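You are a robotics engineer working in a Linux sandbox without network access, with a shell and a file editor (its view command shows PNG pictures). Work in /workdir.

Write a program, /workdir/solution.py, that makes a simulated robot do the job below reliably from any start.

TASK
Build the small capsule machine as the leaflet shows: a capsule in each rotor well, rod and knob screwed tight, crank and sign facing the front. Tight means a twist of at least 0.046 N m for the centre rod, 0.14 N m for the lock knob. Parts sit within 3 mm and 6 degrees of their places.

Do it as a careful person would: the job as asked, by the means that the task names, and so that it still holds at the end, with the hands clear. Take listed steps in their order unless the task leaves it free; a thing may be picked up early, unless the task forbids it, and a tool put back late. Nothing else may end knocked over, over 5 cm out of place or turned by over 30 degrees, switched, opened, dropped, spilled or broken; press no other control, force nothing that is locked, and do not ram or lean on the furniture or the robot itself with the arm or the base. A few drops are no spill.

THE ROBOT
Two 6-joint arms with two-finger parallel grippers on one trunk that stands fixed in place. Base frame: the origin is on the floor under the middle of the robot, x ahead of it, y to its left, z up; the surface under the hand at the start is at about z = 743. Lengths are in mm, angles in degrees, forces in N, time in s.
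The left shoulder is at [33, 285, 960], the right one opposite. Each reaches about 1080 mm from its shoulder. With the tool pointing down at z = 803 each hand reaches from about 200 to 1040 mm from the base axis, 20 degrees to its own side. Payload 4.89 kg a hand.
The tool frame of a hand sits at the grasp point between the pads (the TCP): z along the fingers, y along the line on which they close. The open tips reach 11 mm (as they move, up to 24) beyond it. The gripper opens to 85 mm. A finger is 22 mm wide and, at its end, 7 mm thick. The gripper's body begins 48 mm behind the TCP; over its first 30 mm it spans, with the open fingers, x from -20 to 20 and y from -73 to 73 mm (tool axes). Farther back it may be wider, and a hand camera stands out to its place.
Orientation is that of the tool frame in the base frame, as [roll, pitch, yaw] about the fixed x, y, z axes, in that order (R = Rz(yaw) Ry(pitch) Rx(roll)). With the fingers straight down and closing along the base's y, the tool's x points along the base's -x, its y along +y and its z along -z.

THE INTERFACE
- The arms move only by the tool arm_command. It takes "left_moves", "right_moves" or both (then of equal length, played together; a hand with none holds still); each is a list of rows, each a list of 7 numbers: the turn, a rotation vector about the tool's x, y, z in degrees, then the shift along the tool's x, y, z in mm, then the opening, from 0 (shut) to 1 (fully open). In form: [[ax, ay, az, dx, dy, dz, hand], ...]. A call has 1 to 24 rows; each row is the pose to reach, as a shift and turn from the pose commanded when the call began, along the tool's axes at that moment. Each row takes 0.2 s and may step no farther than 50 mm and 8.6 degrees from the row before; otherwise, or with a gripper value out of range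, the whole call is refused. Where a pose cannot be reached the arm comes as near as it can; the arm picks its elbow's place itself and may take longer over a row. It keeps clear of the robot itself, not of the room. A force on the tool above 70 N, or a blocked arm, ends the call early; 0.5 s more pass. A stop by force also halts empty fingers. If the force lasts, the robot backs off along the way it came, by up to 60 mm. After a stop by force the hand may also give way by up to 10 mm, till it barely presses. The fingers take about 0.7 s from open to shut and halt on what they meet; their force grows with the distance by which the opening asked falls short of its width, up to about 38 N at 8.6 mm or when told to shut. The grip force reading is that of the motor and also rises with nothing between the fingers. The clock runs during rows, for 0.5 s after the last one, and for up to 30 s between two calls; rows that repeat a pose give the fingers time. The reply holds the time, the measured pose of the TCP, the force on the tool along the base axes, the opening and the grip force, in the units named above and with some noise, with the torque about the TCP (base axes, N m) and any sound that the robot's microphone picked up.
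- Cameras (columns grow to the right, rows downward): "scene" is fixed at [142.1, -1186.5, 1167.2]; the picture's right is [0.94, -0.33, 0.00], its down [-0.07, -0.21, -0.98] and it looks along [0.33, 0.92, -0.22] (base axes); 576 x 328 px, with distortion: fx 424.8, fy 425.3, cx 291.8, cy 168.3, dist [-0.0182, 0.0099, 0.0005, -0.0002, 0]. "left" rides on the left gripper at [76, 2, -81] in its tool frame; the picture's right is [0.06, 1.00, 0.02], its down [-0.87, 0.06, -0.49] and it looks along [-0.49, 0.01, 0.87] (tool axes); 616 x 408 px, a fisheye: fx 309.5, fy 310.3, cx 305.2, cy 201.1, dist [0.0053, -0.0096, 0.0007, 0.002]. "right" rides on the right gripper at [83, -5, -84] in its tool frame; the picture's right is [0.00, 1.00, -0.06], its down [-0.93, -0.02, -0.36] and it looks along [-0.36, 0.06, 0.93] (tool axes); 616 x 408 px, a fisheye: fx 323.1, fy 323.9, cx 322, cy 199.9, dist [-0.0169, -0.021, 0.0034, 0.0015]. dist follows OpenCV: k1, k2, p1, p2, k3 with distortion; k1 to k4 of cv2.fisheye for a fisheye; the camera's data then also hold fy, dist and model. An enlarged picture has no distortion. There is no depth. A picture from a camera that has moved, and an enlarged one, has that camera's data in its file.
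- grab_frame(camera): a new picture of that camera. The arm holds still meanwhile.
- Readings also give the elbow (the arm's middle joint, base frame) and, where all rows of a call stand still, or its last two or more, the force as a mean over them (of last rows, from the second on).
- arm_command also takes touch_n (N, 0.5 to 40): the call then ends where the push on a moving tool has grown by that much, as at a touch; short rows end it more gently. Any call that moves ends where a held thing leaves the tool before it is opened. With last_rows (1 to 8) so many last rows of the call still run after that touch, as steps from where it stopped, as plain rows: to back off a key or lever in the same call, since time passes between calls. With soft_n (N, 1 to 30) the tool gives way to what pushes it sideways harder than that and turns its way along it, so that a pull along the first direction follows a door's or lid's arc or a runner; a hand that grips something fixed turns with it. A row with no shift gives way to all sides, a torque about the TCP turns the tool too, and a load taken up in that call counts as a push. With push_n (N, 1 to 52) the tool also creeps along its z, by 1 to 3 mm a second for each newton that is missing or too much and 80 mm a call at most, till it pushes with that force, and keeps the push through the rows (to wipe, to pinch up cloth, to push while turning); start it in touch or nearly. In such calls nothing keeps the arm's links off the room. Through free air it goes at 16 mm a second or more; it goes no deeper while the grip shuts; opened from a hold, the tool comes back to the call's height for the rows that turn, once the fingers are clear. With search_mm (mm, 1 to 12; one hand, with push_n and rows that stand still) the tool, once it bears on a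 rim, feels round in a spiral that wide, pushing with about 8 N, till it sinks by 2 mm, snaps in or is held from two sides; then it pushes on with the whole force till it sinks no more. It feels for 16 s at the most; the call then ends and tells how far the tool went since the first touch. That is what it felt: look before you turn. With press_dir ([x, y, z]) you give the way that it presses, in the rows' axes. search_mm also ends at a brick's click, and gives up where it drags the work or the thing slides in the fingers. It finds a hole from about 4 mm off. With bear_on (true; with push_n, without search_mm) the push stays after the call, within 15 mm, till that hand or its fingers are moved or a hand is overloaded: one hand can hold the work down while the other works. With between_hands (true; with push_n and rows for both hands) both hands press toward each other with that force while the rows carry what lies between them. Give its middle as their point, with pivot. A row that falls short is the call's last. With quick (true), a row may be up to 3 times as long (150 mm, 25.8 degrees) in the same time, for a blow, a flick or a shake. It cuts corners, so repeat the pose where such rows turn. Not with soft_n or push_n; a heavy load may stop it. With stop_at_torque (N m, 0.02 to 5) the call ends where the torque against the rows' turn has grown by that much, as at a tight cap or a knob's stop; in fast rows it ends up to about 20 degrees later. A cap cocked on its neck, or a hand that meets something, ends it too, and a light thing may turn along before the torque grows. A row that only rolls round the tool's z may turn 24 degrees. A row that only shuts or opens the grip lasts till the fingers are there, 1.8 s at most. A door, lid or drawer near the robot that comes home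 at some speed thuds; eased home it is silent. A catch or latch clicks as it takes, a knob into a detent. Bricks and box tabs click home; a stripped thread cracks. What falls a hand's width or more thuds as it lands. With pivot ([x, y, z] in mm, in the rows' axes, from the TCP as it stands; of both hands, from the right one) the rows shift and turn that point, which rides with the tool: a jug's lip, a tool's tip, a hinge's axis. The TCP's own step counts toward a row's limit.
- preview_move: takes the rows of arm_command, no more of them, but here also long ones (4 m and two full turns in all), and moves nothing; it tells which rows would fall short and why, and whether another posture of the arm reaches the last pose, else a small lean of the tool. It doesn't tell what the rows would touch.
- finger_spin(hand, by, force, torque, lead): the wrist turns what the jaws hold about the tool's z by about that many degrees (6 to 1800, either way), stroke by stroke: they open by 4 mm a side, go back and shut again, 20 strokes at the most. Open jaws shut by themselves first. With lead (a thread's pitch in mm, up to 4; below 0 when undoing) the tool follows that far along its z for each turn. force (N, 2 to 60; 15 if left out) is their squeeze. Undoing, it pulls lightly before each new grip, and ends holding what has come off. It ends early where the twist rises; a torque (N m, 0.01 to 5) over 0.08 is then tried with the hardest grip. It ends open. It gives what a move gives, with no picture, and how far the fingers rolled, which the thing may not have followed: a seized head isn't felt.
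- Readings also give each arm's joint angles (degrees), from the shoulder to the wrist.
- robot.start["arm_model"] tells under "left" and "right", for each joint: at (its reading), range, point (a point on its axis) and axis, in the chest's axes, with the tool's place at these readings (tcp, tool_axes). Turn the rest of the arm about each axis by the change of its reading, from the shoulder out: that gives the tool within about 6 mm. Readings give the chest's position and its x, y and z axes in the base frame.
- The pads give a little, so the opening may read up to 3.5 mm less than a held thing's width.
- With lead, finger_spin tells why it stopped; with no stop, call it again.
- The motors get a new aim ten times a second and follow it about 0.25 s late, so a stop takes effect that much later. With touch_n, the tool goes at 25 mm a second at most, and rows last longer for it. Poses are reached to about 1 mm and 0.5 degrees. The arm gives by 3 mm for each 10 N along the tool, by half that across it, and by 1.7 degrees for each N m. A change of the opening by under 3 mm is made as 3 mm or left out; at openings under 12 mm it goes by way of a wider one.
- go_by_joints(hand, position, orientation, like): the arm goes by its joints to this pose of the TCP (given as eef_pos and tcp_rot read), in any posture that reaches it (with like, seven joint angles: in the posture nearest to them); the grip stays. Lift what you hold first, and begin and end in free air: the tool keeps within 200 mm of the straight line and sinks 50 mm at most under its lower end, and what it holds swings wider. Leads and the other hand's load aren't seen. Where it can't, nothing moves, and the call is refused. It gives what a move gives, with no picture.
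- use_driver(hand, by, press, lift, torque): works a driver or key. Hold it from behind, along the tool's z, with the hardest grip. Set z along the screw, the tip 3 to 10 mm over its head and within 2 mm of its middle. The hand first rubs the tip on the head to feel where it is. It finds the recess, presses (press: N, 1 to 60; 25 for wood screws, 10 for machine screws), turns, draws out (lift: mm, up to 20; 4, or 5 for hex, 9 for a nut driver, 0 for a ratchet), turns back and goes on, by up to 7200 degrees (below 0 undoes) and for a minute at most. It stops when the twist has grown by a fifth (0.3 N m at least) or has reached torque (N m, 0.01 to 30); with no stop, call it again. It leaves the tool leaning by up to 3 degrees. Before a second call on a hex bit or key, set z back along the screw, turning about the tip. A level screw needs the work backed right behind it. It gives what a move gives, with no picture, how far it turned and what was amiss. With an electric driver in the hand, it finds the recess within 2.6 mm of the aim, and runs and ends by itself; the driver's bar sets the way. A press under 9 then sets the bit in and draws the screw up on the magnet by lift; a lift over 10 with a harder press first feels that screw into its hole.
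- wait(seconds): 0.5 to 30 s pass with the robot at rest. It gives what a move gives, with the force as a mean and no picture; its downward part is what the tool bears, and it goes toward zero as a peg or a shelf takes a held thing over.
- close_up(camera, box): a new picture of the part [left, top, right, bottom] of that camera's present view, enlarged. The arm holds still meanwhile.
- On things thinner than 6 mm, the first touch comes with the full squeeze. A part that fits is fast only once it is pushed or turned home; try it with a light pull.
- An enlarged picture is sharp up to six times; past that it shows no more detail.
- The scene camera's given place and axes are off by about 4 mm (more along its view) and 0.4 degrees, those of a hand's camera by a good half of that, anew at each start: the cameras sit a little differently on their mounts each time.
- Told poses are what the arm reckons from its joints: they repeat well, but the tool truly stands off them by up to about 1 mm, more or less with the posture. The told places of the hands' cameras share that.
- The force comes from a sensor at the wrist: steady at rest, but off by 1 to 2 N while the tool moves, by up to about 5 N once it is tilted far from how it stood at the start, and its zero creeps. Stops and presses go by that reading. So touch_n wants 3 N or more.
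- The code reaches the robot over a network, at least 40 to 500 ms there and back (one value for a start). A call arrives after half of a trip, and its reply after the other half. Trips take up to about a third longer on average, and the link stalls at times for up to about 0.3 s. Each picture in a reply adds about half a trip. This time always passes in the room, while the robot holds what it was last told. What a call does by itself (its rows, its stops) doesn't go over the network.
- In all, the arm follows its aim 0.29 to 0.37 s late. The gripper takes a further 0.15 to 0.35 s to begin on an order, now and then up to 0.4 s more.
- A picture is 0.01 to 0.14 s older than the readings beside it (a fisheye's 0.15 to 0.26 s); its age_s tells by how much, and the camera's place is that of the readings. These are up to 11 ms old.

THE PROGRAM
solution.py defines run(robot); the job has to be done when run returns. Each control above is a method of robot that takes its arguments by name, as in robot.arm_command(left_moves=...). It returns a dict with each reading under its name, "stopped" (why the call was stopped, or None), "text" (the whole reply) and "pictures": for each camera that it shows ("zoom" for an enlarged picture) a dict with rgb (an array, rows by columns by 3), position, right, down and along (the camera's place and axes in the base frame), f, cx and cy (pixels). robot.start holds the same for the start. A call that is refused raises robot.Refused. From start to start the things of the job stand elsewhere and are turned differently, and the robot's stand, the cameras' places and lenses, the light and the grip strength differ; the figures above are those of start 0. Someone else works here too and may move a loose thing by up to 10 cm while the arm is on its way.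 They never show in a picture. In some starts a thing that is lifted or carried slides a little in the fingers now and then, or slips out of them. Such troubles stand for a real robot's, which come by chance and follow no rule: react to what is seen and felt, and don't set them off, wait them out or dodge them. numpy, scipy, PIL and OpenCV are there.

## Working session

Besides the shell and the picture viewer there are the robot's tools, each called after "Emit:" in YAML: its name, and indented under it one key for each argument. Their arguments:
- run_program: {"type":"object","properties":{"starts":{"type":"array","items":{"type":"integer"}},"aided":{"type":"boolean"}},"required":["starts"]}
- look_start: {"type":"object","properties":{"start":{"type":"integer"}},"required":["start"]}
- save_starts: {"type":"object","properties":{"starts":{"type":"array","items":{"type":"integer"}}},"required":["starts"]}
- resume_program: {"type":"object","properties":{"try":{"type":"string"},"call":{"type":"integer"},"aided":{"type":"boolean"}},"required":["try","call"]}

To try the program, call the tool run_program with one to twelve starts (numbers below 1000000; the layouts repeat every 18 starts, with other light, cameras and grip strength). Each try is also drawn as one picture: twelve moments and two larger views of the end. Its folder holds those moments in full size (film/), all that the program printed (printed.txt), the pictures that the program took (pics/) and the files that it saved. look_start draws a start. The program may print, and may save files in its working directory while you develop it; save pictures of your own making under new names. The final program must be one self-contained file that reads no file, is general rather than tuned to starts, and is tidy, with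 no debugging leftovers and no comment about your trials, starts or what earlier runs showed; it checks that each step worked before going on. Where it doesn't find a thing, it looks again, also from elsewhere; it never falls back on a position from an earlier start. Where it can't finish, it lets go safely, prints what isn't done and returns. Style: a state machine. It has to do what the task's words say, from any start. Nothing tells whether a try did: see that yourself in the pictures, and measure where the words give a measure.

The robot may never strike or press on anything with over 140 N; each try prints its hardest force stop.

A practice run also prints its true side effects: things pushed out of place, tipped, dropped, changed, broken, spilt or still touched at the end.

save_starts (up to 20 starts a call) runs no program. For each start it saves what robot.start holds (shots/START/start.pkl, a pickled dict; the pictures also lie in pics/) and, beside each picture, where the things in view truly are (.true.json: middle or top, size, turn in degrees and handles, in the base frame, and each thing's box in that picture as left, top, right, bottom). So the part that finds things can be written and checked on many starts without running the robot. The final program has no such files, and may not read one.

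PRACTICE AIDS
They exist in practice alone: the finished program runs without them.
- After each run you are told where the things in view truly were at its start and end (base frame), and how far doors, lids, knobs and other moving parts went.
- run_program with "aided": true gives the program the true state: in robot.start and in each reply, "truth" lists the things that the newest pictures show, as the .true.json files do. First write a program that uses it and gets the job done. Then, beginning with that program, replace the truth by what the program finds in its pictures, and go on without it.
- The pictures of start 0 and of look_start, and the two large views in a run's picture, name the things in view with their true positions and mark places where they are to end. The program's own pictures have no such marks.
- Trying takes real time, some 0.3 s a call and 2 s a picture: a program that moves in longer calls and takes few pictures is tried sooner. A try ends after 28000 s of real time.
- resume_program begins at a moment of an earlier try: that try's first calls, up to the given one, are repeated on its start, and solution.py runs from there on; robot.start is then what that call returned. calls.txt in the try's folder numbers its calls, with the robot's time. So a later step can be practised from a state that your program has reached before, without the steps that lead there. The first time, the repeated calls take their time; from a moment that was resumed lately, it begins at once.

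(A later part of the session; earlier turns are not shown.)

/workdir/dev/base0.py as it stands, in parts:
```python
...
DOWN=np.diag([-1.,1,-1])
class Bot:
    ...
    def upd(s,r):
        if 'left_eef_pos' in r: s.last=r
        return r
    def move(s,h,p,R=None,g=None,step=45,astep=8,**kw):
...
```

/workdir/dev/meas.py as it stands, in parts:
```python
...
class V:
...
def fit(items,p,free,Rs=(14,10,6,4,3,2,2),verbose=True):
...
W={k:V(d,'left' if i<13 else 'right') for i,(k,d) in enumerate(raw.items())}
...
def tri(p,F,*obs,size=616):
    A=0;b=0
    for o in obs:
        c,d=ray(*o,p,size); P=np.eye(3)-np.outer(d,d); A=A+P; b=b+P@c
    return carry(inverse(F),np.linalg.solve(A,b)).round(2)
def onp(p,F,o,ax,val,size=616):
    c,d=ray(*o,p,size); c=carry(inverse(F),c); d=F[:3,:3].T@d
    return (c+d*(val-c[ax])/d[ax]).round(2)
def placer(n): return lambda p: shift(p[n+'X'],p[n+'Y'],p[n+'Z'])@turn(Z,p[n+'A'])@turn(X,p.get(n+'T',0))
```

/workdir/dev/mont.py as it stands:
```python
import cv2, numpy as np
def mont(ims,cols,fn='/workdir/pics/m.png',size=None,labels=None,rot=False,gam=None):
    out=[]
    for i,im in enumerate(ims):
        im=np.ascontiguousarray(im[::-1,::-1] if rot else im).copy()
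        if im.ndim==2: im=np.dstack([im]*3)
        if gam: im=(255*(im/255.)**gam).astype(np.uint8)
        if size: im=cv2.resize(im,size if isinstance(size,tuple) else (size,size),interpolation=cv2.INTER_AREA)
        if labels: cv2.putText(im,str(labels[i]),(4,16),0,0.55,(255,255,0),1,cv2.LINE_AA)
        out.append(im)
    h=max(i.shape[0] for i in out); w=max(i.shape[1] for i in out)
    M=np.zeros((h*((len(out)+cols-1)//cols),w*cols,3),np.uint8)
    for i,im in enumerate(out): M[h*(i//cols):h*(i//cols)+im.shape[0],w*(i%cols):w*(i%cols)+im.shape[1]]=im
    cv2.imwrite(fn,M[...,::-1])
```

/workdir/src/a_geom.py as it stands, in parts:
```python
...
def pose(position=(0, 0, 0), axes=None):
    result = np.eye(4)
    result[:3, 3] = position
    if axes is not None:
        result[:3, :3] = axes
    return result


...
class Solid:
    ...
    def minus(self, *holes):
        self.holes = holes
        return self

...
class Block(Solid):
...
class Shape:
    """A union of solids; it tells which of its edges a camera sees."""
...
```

```bash
cd /workdir/dev && head -17 ../runs/006_start1/printed.txt | sed 's/\["left joints.*//; s/the force on the tool changed.*//' ; tail -14 ../runs/006_start1/calls.txt | head -3; python3 -c "
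import pickle
from mont import *
v=pickle.load(open('../runs/006_start1/views2.pkl','rb'))
k=list(v)
mont([v[x]['rgb'] for x in k],4,labels=k,rot=True,gam=.7,size=460)
"
```

```text
a 2.6 [479.0, 129.7, 929.7] [-180.0, -0.1, -179.9] F [0.0, -0.1, 0.2] [0.0, 0.0, 0.01] w 85.3 0.1 None 
a 12.1 [481.2, 129.6, 930.2] [179.8, 0.0, -90.4] F [-0.3, 0.4, -0.1] [-0.06, -0.03, 0.0] w 85.3 0.0 None 
half 17.6 [480.9, 129.7, 930.0] [179.9, 0.0, -89.9] F [-0.1, 0.1, -0.2] [-0.02, -0.02, 0.0] w 26.0 0.1 None 
a 28.5 [479.9, 130.3, 790.6] [-180.0, 0.1, 179.9] F [-0.4, 0.4, 1.4] [-0.05, -0.04, 0.01] w 0.0 43.8 None 
w 30.0 [479.8, 130.3, 790.5] [-180.0, 0.0, 179.9] F [-0.5, 0.1, -0.2] [0.0, -0.05, 0.01] w 0.0 44.1 None []
[0.3, 0, 0] 31.2 [479.8, 130.3, 790.5] [-180.0, 0.0, 179.9] F [-0.2, 0.3, 0.2] [-0.03, -0.01, 0.0] w 0.0 43.7 None 
[-0.3, 0, 0] 32.6 [479.8, 130.3, 790.5] [-180.0, 0.0, 179.9] F [-0.6, 0.2, 0.1] [-0.03, -0.06, 0.0] w 0.0 43.8 None 
[0, 0.5, 0] 33.8 [479.8, 130.3, 790.5] [-180.0, 0.0, 179.9] F [-0.5, 0.2, 0.4] [-0.02, -0.05, 0.01] w 0.0 44.1 None 
[0, -1, 0] 35.1 [479.8, 130.3, 790.5] [-180.0, 0.0, 179.9] F [-0.4, 0.0, -0.1] [0.01, -0.04, 0.0] w 0.0 44.0 None 
touch 36.5 [479.9, 130.3, 790.5] [-179.9, 0.0, 179.9] F [-0.5, 0.2, 0.1] [-0.02, -0.08, 0.01] w 0.0 44.1 stopped in row 1 (left hand): 
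w 37.9 [479.8, 130.3, 790.5] [-180.0, 0.0, 179.9] F [-0.3, -0.1, 0.2] [0.02, -0.05, -0.01] w 0.0 44.0 None []
still 39.3 [479.9, 130.3, 790.5] [-180.0, 0.0, 179.9] F [-0.3, -0.1, 0.2] [0.01, -0.04, -0.01] w 0.0 44.1 None 
up 40.6 [479.9, 130.1, 795.6] [-180.0, 0.0, 179.9] F [-0.6, -0.2, -0.2] [0.02, -0.08, -0.02] w 0.0 43.6 None 
slow 44.3 [479.7, 130.2, 790.0] [-180.0, 0.0, 179.9] F [-0.7, 0.3, -0.1] [0.0, -0.08, 0.0] w 0.0 43.3 stopped in row 13 (left hand): 
up 46.2 [480.0, 129.3, 835.7] [-179.9, 0.3, 179.9] F [-0.8, 0.1, -0.3] [-0.04, -0.11, 0.0] w 51.7 0.1 None 
at 50.5 [414.5, 230.3, 776.4] [-179.7, 0.2, 170.8] F [0.0, -0.4, 0.2] [0.04, 0.0, 0.0] w 51.7 0.1 None 
grip 52.5 [414.6, 230.2, 776.5] [-179.8, 0.2, 170.8] F [-2.3, -0.7, 6.9] [0.3, -0.01, 0.08] w 25.6 55.1 None 
51 240.4 s finger_spin
52 241.7 s arm_command
53 243.2 s wait
```

View /workdir/pics/m.png

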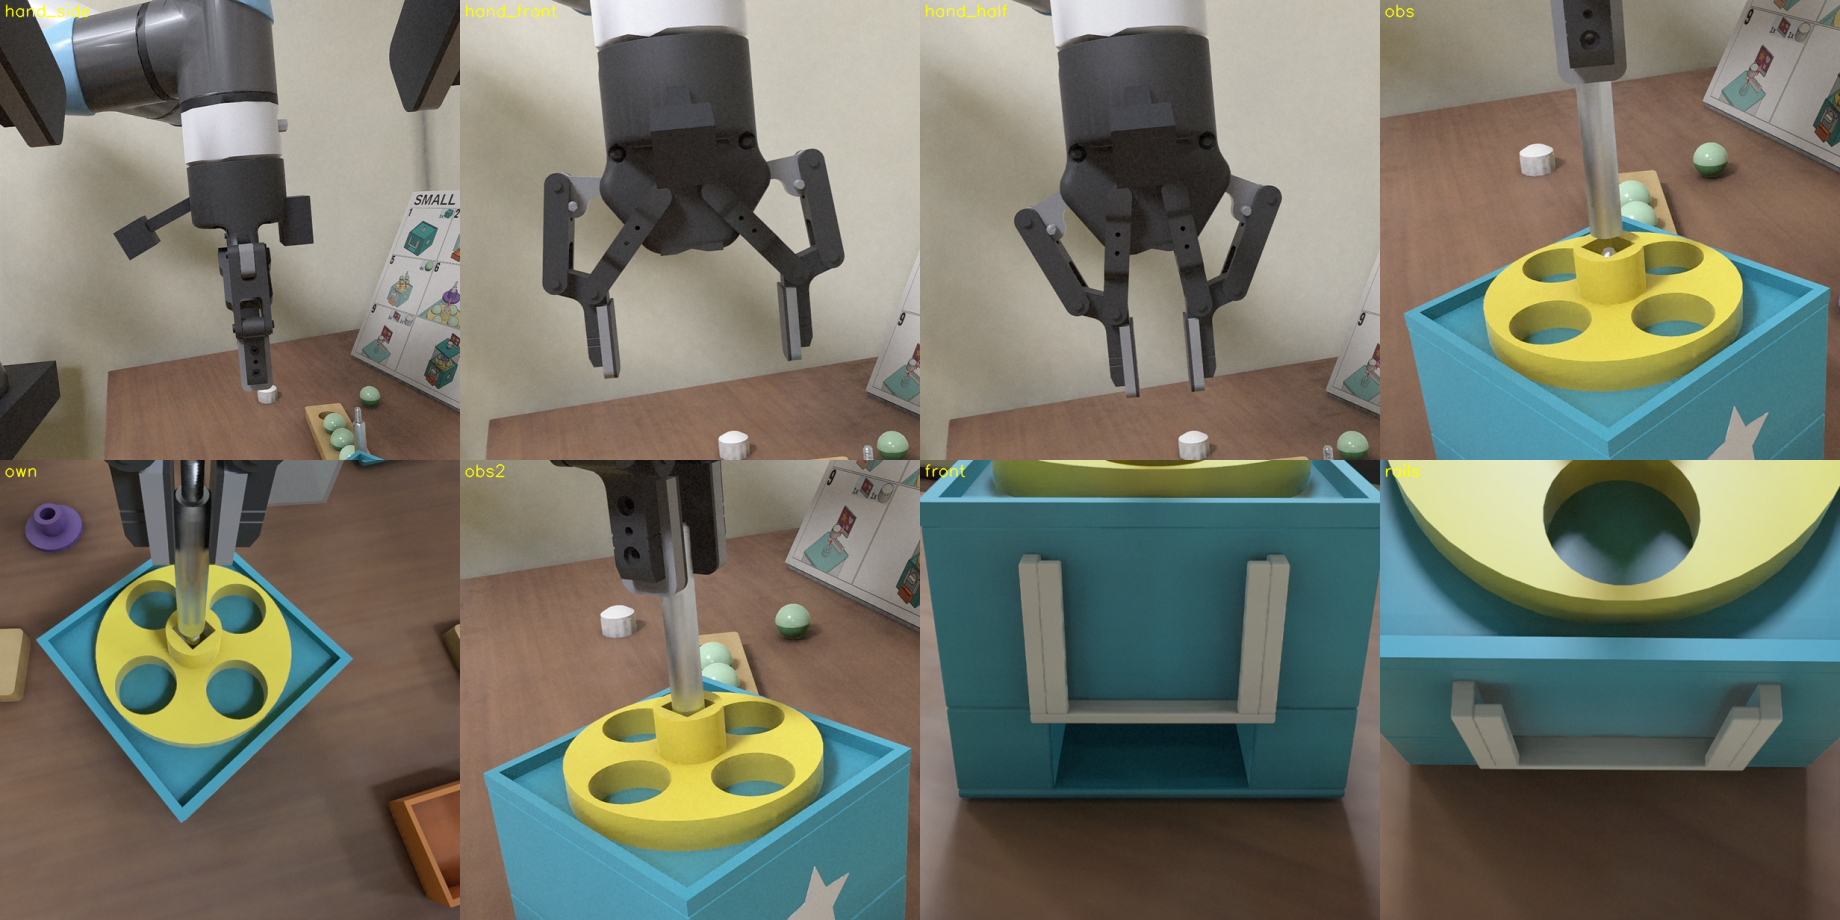

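```bash
cd /workdir; cat dev/base0.py > solution.py; cat >> solution.py <<'E'
def run(robot):
    b=Bot(robot); L='left'; log=[]
    def say(tag,r,h=L):
        log.append(f"{tag} {r.get('clock')} {r[h+'_eef_pos']} {r[h+'_tcp_rot']} F{r[h+'_ft_force']} w{r[h+'_gripper_width']} {(r['stopped'] or '')[:18]}")
    def rel(d,g=None,n=1,a=(0,0,0),**kw):
        if g is not None: b.grip[L]=g
        return b.upd(robot.arm_command(left_moves=[[*a,*d,b.grip[L]]]*n,**kw))
    def rows(rs,**kw): return b.upd(robot.arm_command(left_moves=[[0,0,0,*d,b.grip[L]] for d in rs],**kw))
    say('a',b.move(L,[470,360,800],DOWN,g=0))
    for i in range(6): say('y+.25',rel([0,.25,0]))
    for i in range(6): say('y-.25',rel([0,-.25,0]))
    for d in (1,-1,2,-2,4,-4): say(f'x{d}',rel([d,0,0]))
    for i in range(4): say('detour y+.3',rows([[0,0,-4],[0,.3,0]]))
    for i in range(4): say('rx+.2',rel([0,0,0],a=(.2,0,0)))
    for i in range(2): say('rx-.4',rel([0,0,0],a=(-.4,0,0)))
    for i in range(3): say('z+3 y.3',rel([0,.3,3]))
    for i in range(2): say('z-30',rel([0,0,-30])); say('z+30',rel([0,0,30]))
    say('touch',rel([0,0,40],touch_n=4))
    say('z+1',rel([0,0,1],n=2)); say('z+1',rel([0,0,1],n=2)); say('z+1',rel([0,0,1],n=2))
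    for g in (.33,.66,1):
        say('up',rel([0,0,-8],g,n=3)); say('touch',rel([0,0,30],touch_n=4)); say('z+2',rel([0,0,2],n=2))
    say('up',rel([0,0,-30],0,n=3))
    say('slow',rows([[0,0,i] for i in range(1,25)],touch_n=3))
    say('push',rel([0,0,0],n=8,push_n=10)); say('w',b.upd(robot.wait(seconds=.5)))
    say('up',rel([0,0,-30]))
    open('log.txt','w').write('\n'.join(log))
E
```

```text
(no output)
```

Emit:
run_program:
  starts: [1]
  aided: true

```text
start 1: the program ran to its end; ended at 82 s after 54 calls; force stops 0; side effects: none; picture: runs/007_start1/film.png
truly, at the start (base frame, mm): machine housing middle [560.0, 70.0, 795.0], turned 131.0 degrees; prize scoop middle [467.0, -95.0, 751.0], turned -166.0 degrees; coin plate middle [760.0, -242.0, 748.0], turned 141.0 degrees; capsule rotor middle [415.0, 230.0, 754.0], turned -99.0 degrees; mini capsule middle [647.0, 405.0, 753.0], turned 62.0 degrees; mini capsule middle [578.0, 321.0, 761.0], turned 93.0 degrees; mini capsule middle [579.0, 284.0, 761.0], turned -137.0 degrees; mini capsule middle [579.0, 246.0, 761.0], turned 174.0 degrees; rotor guard middle [706.0, 184.0, 749.0], turned 43.0 degrees; capsule hopper middle [781.0, 3.0, 781.0], turned -176.0 degrees; hopper cover middle [837.0, -128.0, 750.0], turned 105.0 degrees; header sign middle [597.0, -250.0, 768.0], turned 101.0 degrees; centre rod middle [580.0, 209.0, 789.0], turned 73.0 degrees; lock knob middle [507.0, 458.0, 750.0], turned -77.0 degrees; slotted holder middle [589.0, -209.0, 747.0], turned -79.0 degrees; leaflet middle [840.0, 416.0, 880.0], turned -71.0 degrees
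truly, at the end (base frame, mm): machine housing middle [560.0, 70.0, 795.0], turned 131.0 degrees; prize scoop middle [467.0, -95.0, 751.0], turned -166.0 degrees; coin plate middle [760.0, -242.0, 748.0], turned 141.0 degrees; capsule rotor middle [415.0, 230.0, 754.0], turned -99.0 degrees; mini capsule middle [647.0, 405.0, 753.0], turned 62.0 degrees; mini capsule middle [578.0, 321.0, 761.0], turned 93.0 degrees; mini capsule middle [579.0, 284.0, 761.0], turned -137.0 degrees; mini capsule middle [579.0, 246.0, 761.0], turned 174.0 degrees; rotor guard middle [706.0, 184.0, 749.0], turned 43.0 degrees; capsule hopper middle [781.0, 3.0, 781.0], turned -176.0 degrees; hopper cover middle [837.0, -128.0, 750.0], turned 105.0 degrees; header sign middle [597.0, -250.0, 768.0], turned 101.0 degrees; centre rod middle [580.0, 209.0, 789.0], turned 73.0 degrees; lock knob middle [507.0, 458.0, 750.0], turned -77.0 degrees; capsule holder middle [578.0, 290.0, 747.0], turned -89.0 degrees; slotted holder middle [589.0, -209.0, 747.0], turned -79.0 degrees
```

```bash
cd /workdir; cat runs/007_start1/log.txt
```

```text
a 2.3 [469.7, 360.1, 800.2] [179.9, 0.0, -179.9] F[-0.2, -0.7, 0.5] w0.0 
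y+.25 3.6 [469.8, 360.2, 799.9] [180.0, 0.0, -179.9] F[-0.7, -0.3, 0.5] w0.0 
y+.25 4.8 [469.8, 360.2, 799.9] [180.0, 0.0, -179.9] F[-0.7, -0.3, 0.6] w0.0 
y+.25 6.1 [469.8, 360.2, 799.9] [180.0, 0.0, -179.9] F[-0.3, -0.6, 0.4] w0.0 
y+.25 7.5 [469.8, 360.2, 799.9] [180.0, 0.0, -179.9] F[-0.3, -0.4, 0.4] w0.0 
y+.25 8.7 [469.9, 361.2, 800.1] [180.0, 0.0, -179.9] F[-0.5, -0.6, 0.0] w0.0 
y+.25 10.0 [469.9, 361.2, 800.1] [180.0, 0.0, -179.9] F[-0.4, -0.7, 0.1] w0.0 
y-.25 11.3 [469.9, 361.2, 800.1] [180.0, 0.0, -179.9] F[-0.4, -0.3, 0.2] w0.0 
y-.25 12.7 [469.9, 361.2, 800.1] [180.0, 0.0, -179.9] F[-0.3, -0.5, 0.3] w0.0 
y-.25 14.0 [469.9, 360.1, 799.9] [180.0, 0.0, -179.9] F[-0.3, -0.2, 0.3] w0.0 
y-.25 15.2 [469.9, 360.1, 799.9] [180.0, 0.0, -179.9] F[0.0, -0.4, 0.1] w0.0 
y-.25 16.6 [469.8, 360.1, 799.9] [180.0, 0.0, -179.9] F[-0.2, -0.2, 0.1] w0.0 
y-.25 17.8 [469.9, 360.1, 799.9] [180.0, 0.0, -179.9] F[-0.3, -0.5, 0.2] w0.0 
x1 19.1 [468.8, 360.6, 800.0] [180.0, 0.0, -179.9] F[-0.2, -0.4, 0.3] w0.0 
x-1 20.4 [469.6, 360.0, 800.0] [180.0, 0.0, -179.9] F[-0.6, -0.3, 0.2] w0.0 
x2 21.6 [467.6, 360.1, 800.0] [180.0, 0.0, -179.9] F[-0.1, 0.0, 0.6] w0.0 
x-2 22.9 [469.4, 360.2, 800.1] [180.0, 0.0, -179.9] F[-0.2, -0.1, -0.3] w0.0 
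x4 24.2 [466.0, 360.1, 800.0] [180.0, 0.0, -179.9] F[-0.2, -0.9, 0.1] w0.0 
x-4 25.5 [469.4, 360.2, 800.2] [180.0, 0.0, -179.9] F[-0.6, -0.3, -0.3] w0.0 
detour y+.3 27.0 [469.5, 360.3, 800.0] [180.0, 0.0, -179.9] F[-0.5, -0.2, -0.3] w0.0 
detour y+.3 28.5 [469.6, 361.2, 799.6] [180.0, 0.0, -179.9] F[-0.2, -0.3, -0.2] w0.0 
detour y+.3 30.0 [469.3, 361.0, 800.1] [180.0, 0.0, -179.9] F[-0.4, -0.1, 0.1] w0.0 
detour y+.3 31.4 [469.4, 360.9, 800.4] [180.0, 0.0, -179.9] F[-0.3, -0.4, 0.2] w0.0 
rx+.2 32.7 [469.4, 360.9, 800.3] [180.0, 0.0, -179.9] F[-0.1, -0.5, -0.4] w0.0 
rx+.2 34.0 [469.3, 361.0, 800.3] [-179.6, -0.2, -179.9] F[-0.3, -0.3, -0.1] w0.0 
rx+.2 35.3 [469.4, 361.0, 800.3] [-179.6, -0.2, -179.9] F[-0.2, -0.1, 0.2] w0.0 
rx+.2 36.6 [469.4, 361.0, 800.3] [-179.6, -0.2, -179.9] F[-0.3, -0.5, 0.0] w0.0 
rx-.4 37.9 [469.4, 361.0, 800.3] [-179.6, -0.2, -179.9] F[-0.3, -0.5, 0.1] w0.0 
rx-.4 39.1 [469.4, 360.8, 800.4] [180.0, 0.0, -179.9] F[-0.2, 0.1, 0.1] w0.0 
z+3 y.3 40.3 [469.7, 361.8, 797.3] [180.0, 0.0, -179.9] F[0.0, -0.8, 0.1] w0.0 
z+3 y.3 41.6 [469.6, 361.8, 794.2] [180.0, 0.0, -179.9] F[-0.2, -0.3, 0.4] w0.0 
z+3 y.3 42.9 [469.8, 361.9, 791.2] [180.0, 0.0, -179.9] F[0.0, -0.2, 0.5] w0.0 
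z-30 44.1 [469.3, 361.8, 820.9] [180.0, 0.0, -179.9] F[-0.6, -0.7, -0.3] w0.0 
z+30 45.4 [469.6, 361.8, 791.2] [180.0, 0.0, -179.9] F[-0.4, 0.0, 0.4] w0.0 
z-30 46.6 [469.3, 362.0, 821.3] [180.0, 0.0, -179.9] F[-0.4, -0.2, -0.3] w0.0 
z+30 47.9 [469.4, 362.0, 790.9] [180.0, 0.0, -179.9] F[-0.1, -0.2, 0.3] w0.0 
touch 50.4 [468.9, 361.8, 763.1] [180.0, 0.0, -179.9] F[0.1, -0.4, 1.4] w0.0 stopped in row 1 (
z+1 51.9 [470.0, 362.5, 763.2] [180.0, 0.0, -179.9] F[0.2, 0.6, 2.7] w0.0 
z+1 53.3 [470.0, 362.5, 763.2] [180.0, 0.0, -179.9] F[-1.5, 0.2, 5.9] w0.0 
z+1 54.8 [470.0, 362.5, 763.1] [180.0, 0.0, -179.9] F[-2.1, 0.0, 8.9] w0.0 
up 56.4 [469.1, 362.5, 768.3] [180.0, 0.0, -179.9] F[-0.1, -0.3, 0.0] w27.9 
touch 58.1 [469.1, 362.7, 763.1] [180.0, -0.1, -179.9] F[0.1, -0.4, 1.0] w27.9 stopped in row 1 (
z+2 59.6 [469.3, 362.4, 763.0] [180.0, 0.0, -180.0] F[-1.2, 0.1, 5.9] w27.9 
up 61.3 [469.2, 362.1, 768.7] [180.0, 0.0, -180.0] F[-0.1, 0.3, -0.6] w56.1 
touch 63.1 [469.3, 362.3, 759.1] [-179.9, -0.1, -180.0] F[-0.3, -0.2, 1.2] w56.1 stopped in row 1 (
z+2 64.7 [469.3, 362.3, 759.0] [-179.9, 0.0, -180.0] F[-1.3, 0.6, 5.5] w56.1 
up 66.3 [469.1, 362.6, 765.2] [-179.9, 0.0, -180.0] F[0.3, 0.1, -0.4] w84.8 
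touch 68.4 [469.2, 362.4, 750.4] [-179.9, 0.0, -180.0] F[0.0, 0.2, 0.8] w84.8 stopped in row 1 (
z+2 69.9 [469.2, 362.4, 750.3] [-179.9, 0.0, -180.0] F[-0.8, 0.0, 5.5] w85.3 
up 72.2 [469.8, 362.3, 778.2] [179.9, -0.1, -180.0] F[-0.4, 0.1, 0.3] w0.0 
slow 76.7 [469.6, 362.2, 763.2] [179.9, -0.1, -180.0] F[-0.4, -0.2, 0.0] w0.0 stopped in row 17 
push 79.3 [469.7, 362.2, 763.1] [179.9, 0.0, -180.0] F[-2.3, 0.0, 9.1] w0.0 
w 80.8 [469.7, 362.2, 763.1] [179.9, 0.0, -180.0] F[-2.4, 0.1, 8.8] w0.0 
up 82.1 [469.6, 362.4, 789.6] [179.9, 0.0, -180.0] F[0.2, -0.3, -0.3] w0.0 
```

```bash
cd /workdir/dev && cat > m4.py <<'E'
from meas import *
p=pickle.load(open('p3.pkl','rb'))
r2=pickle.load(open('/workdir/runs/006_start1/views2.pkl','rb'))
for k,d in r2.items(): W[k]=V(d,'left' if k in('own','front','rails') else 'right')
def hb(p):
    y0=-p['Wb']/2
    S=[Block(p['W'],p['W'],(p['D'],p['H'])).minus(Block(p['Wi'],p['Wi'],(p['D'],p['H']))),Block(p['Wb'],p['Wb'],(0,p['D'])).minus(Block(p['ow'],(y0,-p['ob']),(p['o0'],p['l0']))),
       Block(2*p['ro'],(-p['RF'],y0),(p['l0'],p['l1']))]
    for s in (-1,1): S+=[Block((s*p['ri'],s*p['ro']),(-p['RF'],y0),(p['l1'],p['rt'])),Block((s*p['li'],s*p['ri']),(-p['RF'],-p['lb_']),(p['l1'],p['rt']))]
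    return Shape(*S)
p['ob']=6.
for k in ('front','rails'):
    q=dict(p); it=[(W[k],hb,placer('h'))]
    fit(it,q,['hX','hY','hZ','hA']); fit(it,q,['hX','hY','hZ','hA','ow','o0','ro','l0','l1','ri','li','lb_'],Rs=(5,3,2))
    F=placer('h')(q)
    if k=='front': print('floor front',onp(q,F,(k,230,328),1,-56.7,460),'bottom',onp(q,F,(k,230,337),1,-56.7,460),'back',onp(q,F,(k,230,266),2,3.5,460))
for k,ax,pts in (('hand_side',1,[(114,235),(141,216),(160,240),(131,260),(190,200),(193,224),(283,226),(283,246),(313,241),(310,196),(220,248),(268,246),(235,335),(273,333),(245,390),(272,388),(183,104),(277,100),(287,125),(272,0),(178,20),(130,107),(135,10)]),
   ('hand_front',0,[(159,376),(143,375),(131,364),(124,305),(85,290),(85,178),(150,145),(138,50),(335,358),(352,345),(352,285),(383,262),(362,152),(225,250)]),
   ('hand_half',0,[(218,395),(203,394),(191,380),(185,322),(150,310),(95,218),(140,185),(272,389),(290,374),(290,312),(325,298),(360,195)])):
    F=pose(*r2[k]['left']); print(k,r2[k]['w'],[tuple(np.delete(onp(p,F,(k,*u),ax,0,460),ax).round().astype(int).tolist()) for u in pts])
F=placer('P')(p)
print([onp(p,F,('p_b',*u),0,-15.9,460) for u in [(225,255),(255,281),(265,285),(285,270),(292,257),(250,235)]])
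print([tri(p,F,a,b,size=460) for a,b in [(('p_a',71,93),('p_b',273,50)),(('p_a',86,346),('p_b',107,192)),(('p_a',384,317),('p_b',89,335)),(('p_a',352,68),('p_b',304,161))]])
E
python3 m4.py
```

```text
rms 0.23 inl 0.45 hX=556.63 hY=69.04 hZ=738.94 hA=130.66
rms 0.18 inl 0.67 hX=556.69 hY=69.07 hZ=738.95 hA=130.73 ow=58.40 o0=3.54 ro=32.41 l0=33.69 l1=36.25 ri=28.05(±0.2) li=22.72 lb_=60.88(±0.3)
floor front [ -0.54 -56.7    6.89] bottom [ -0.52 -56.7    3.66] back [ -0.13 -15.9    3.5 ]
rms 0.254 inl 0.47 hX=555.74 hY=69.35 hZ=738.36 hA=130.53
rms 0.195 inl 0.65 hX=555.77 hY=69.38 hZ=738.48(±0.2) hA=130.52 ow=57.30(±1.0) o0=4.14(±1.0) ro=32.40 l0=32.97(±0.2) l1=36.77(±0.2) ri=28.34 li=22.66 lb_=61.95
hand_side 85.3 [(99, -102), (77, -114), (64, -94), (88, -81), (37, -123), (37, -105), (-33, -97), (-32, -81), (-56, -83), (-56, -118), (18, -84), (-20, -82), (12, -13), (-18, -12), (8, 32), (-14, 33), (36, -197), (-36, -194), (-43, -174), (-39, -268), (33, -260), (76, -198), (65, -270)]
hand_front 85.3 [(43, 13), (51, 12), (56, 6), (57, -25), (76, -35), (70, -91), (36, -104), (37, -151), (-48, 13), (-57, 7), (-59, -24), (-76, -35), (-70, -91), (3, -48)]
hand_half 26.0 [(14, 26), (22, 25), (27, 17), (27, -13), (44, -21), (67, -70), (43, -85), (-14, 26), (-24, 19), (-27, -13), (-45, -19), (-67, -70)]
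[array([-15.9 , -10.1 ,  24.33]), array([-15.9 , -18.28,  24.69]), array([-15.9 , -20.27,  25.49]), array([-15.9 , -20.31,  30.4 ]), array([-15.9 , -19.01,  33.19]), array([-15.9 , -10.03,  30.53])]
[array([27.42, -0.06, 49.71]), array([27.45, -0.25,  0.23]), array([-27.69,  -0.17,   0.1 ]), array([-2.752e+01,  3.000e-02,  4.960e+01])]
```

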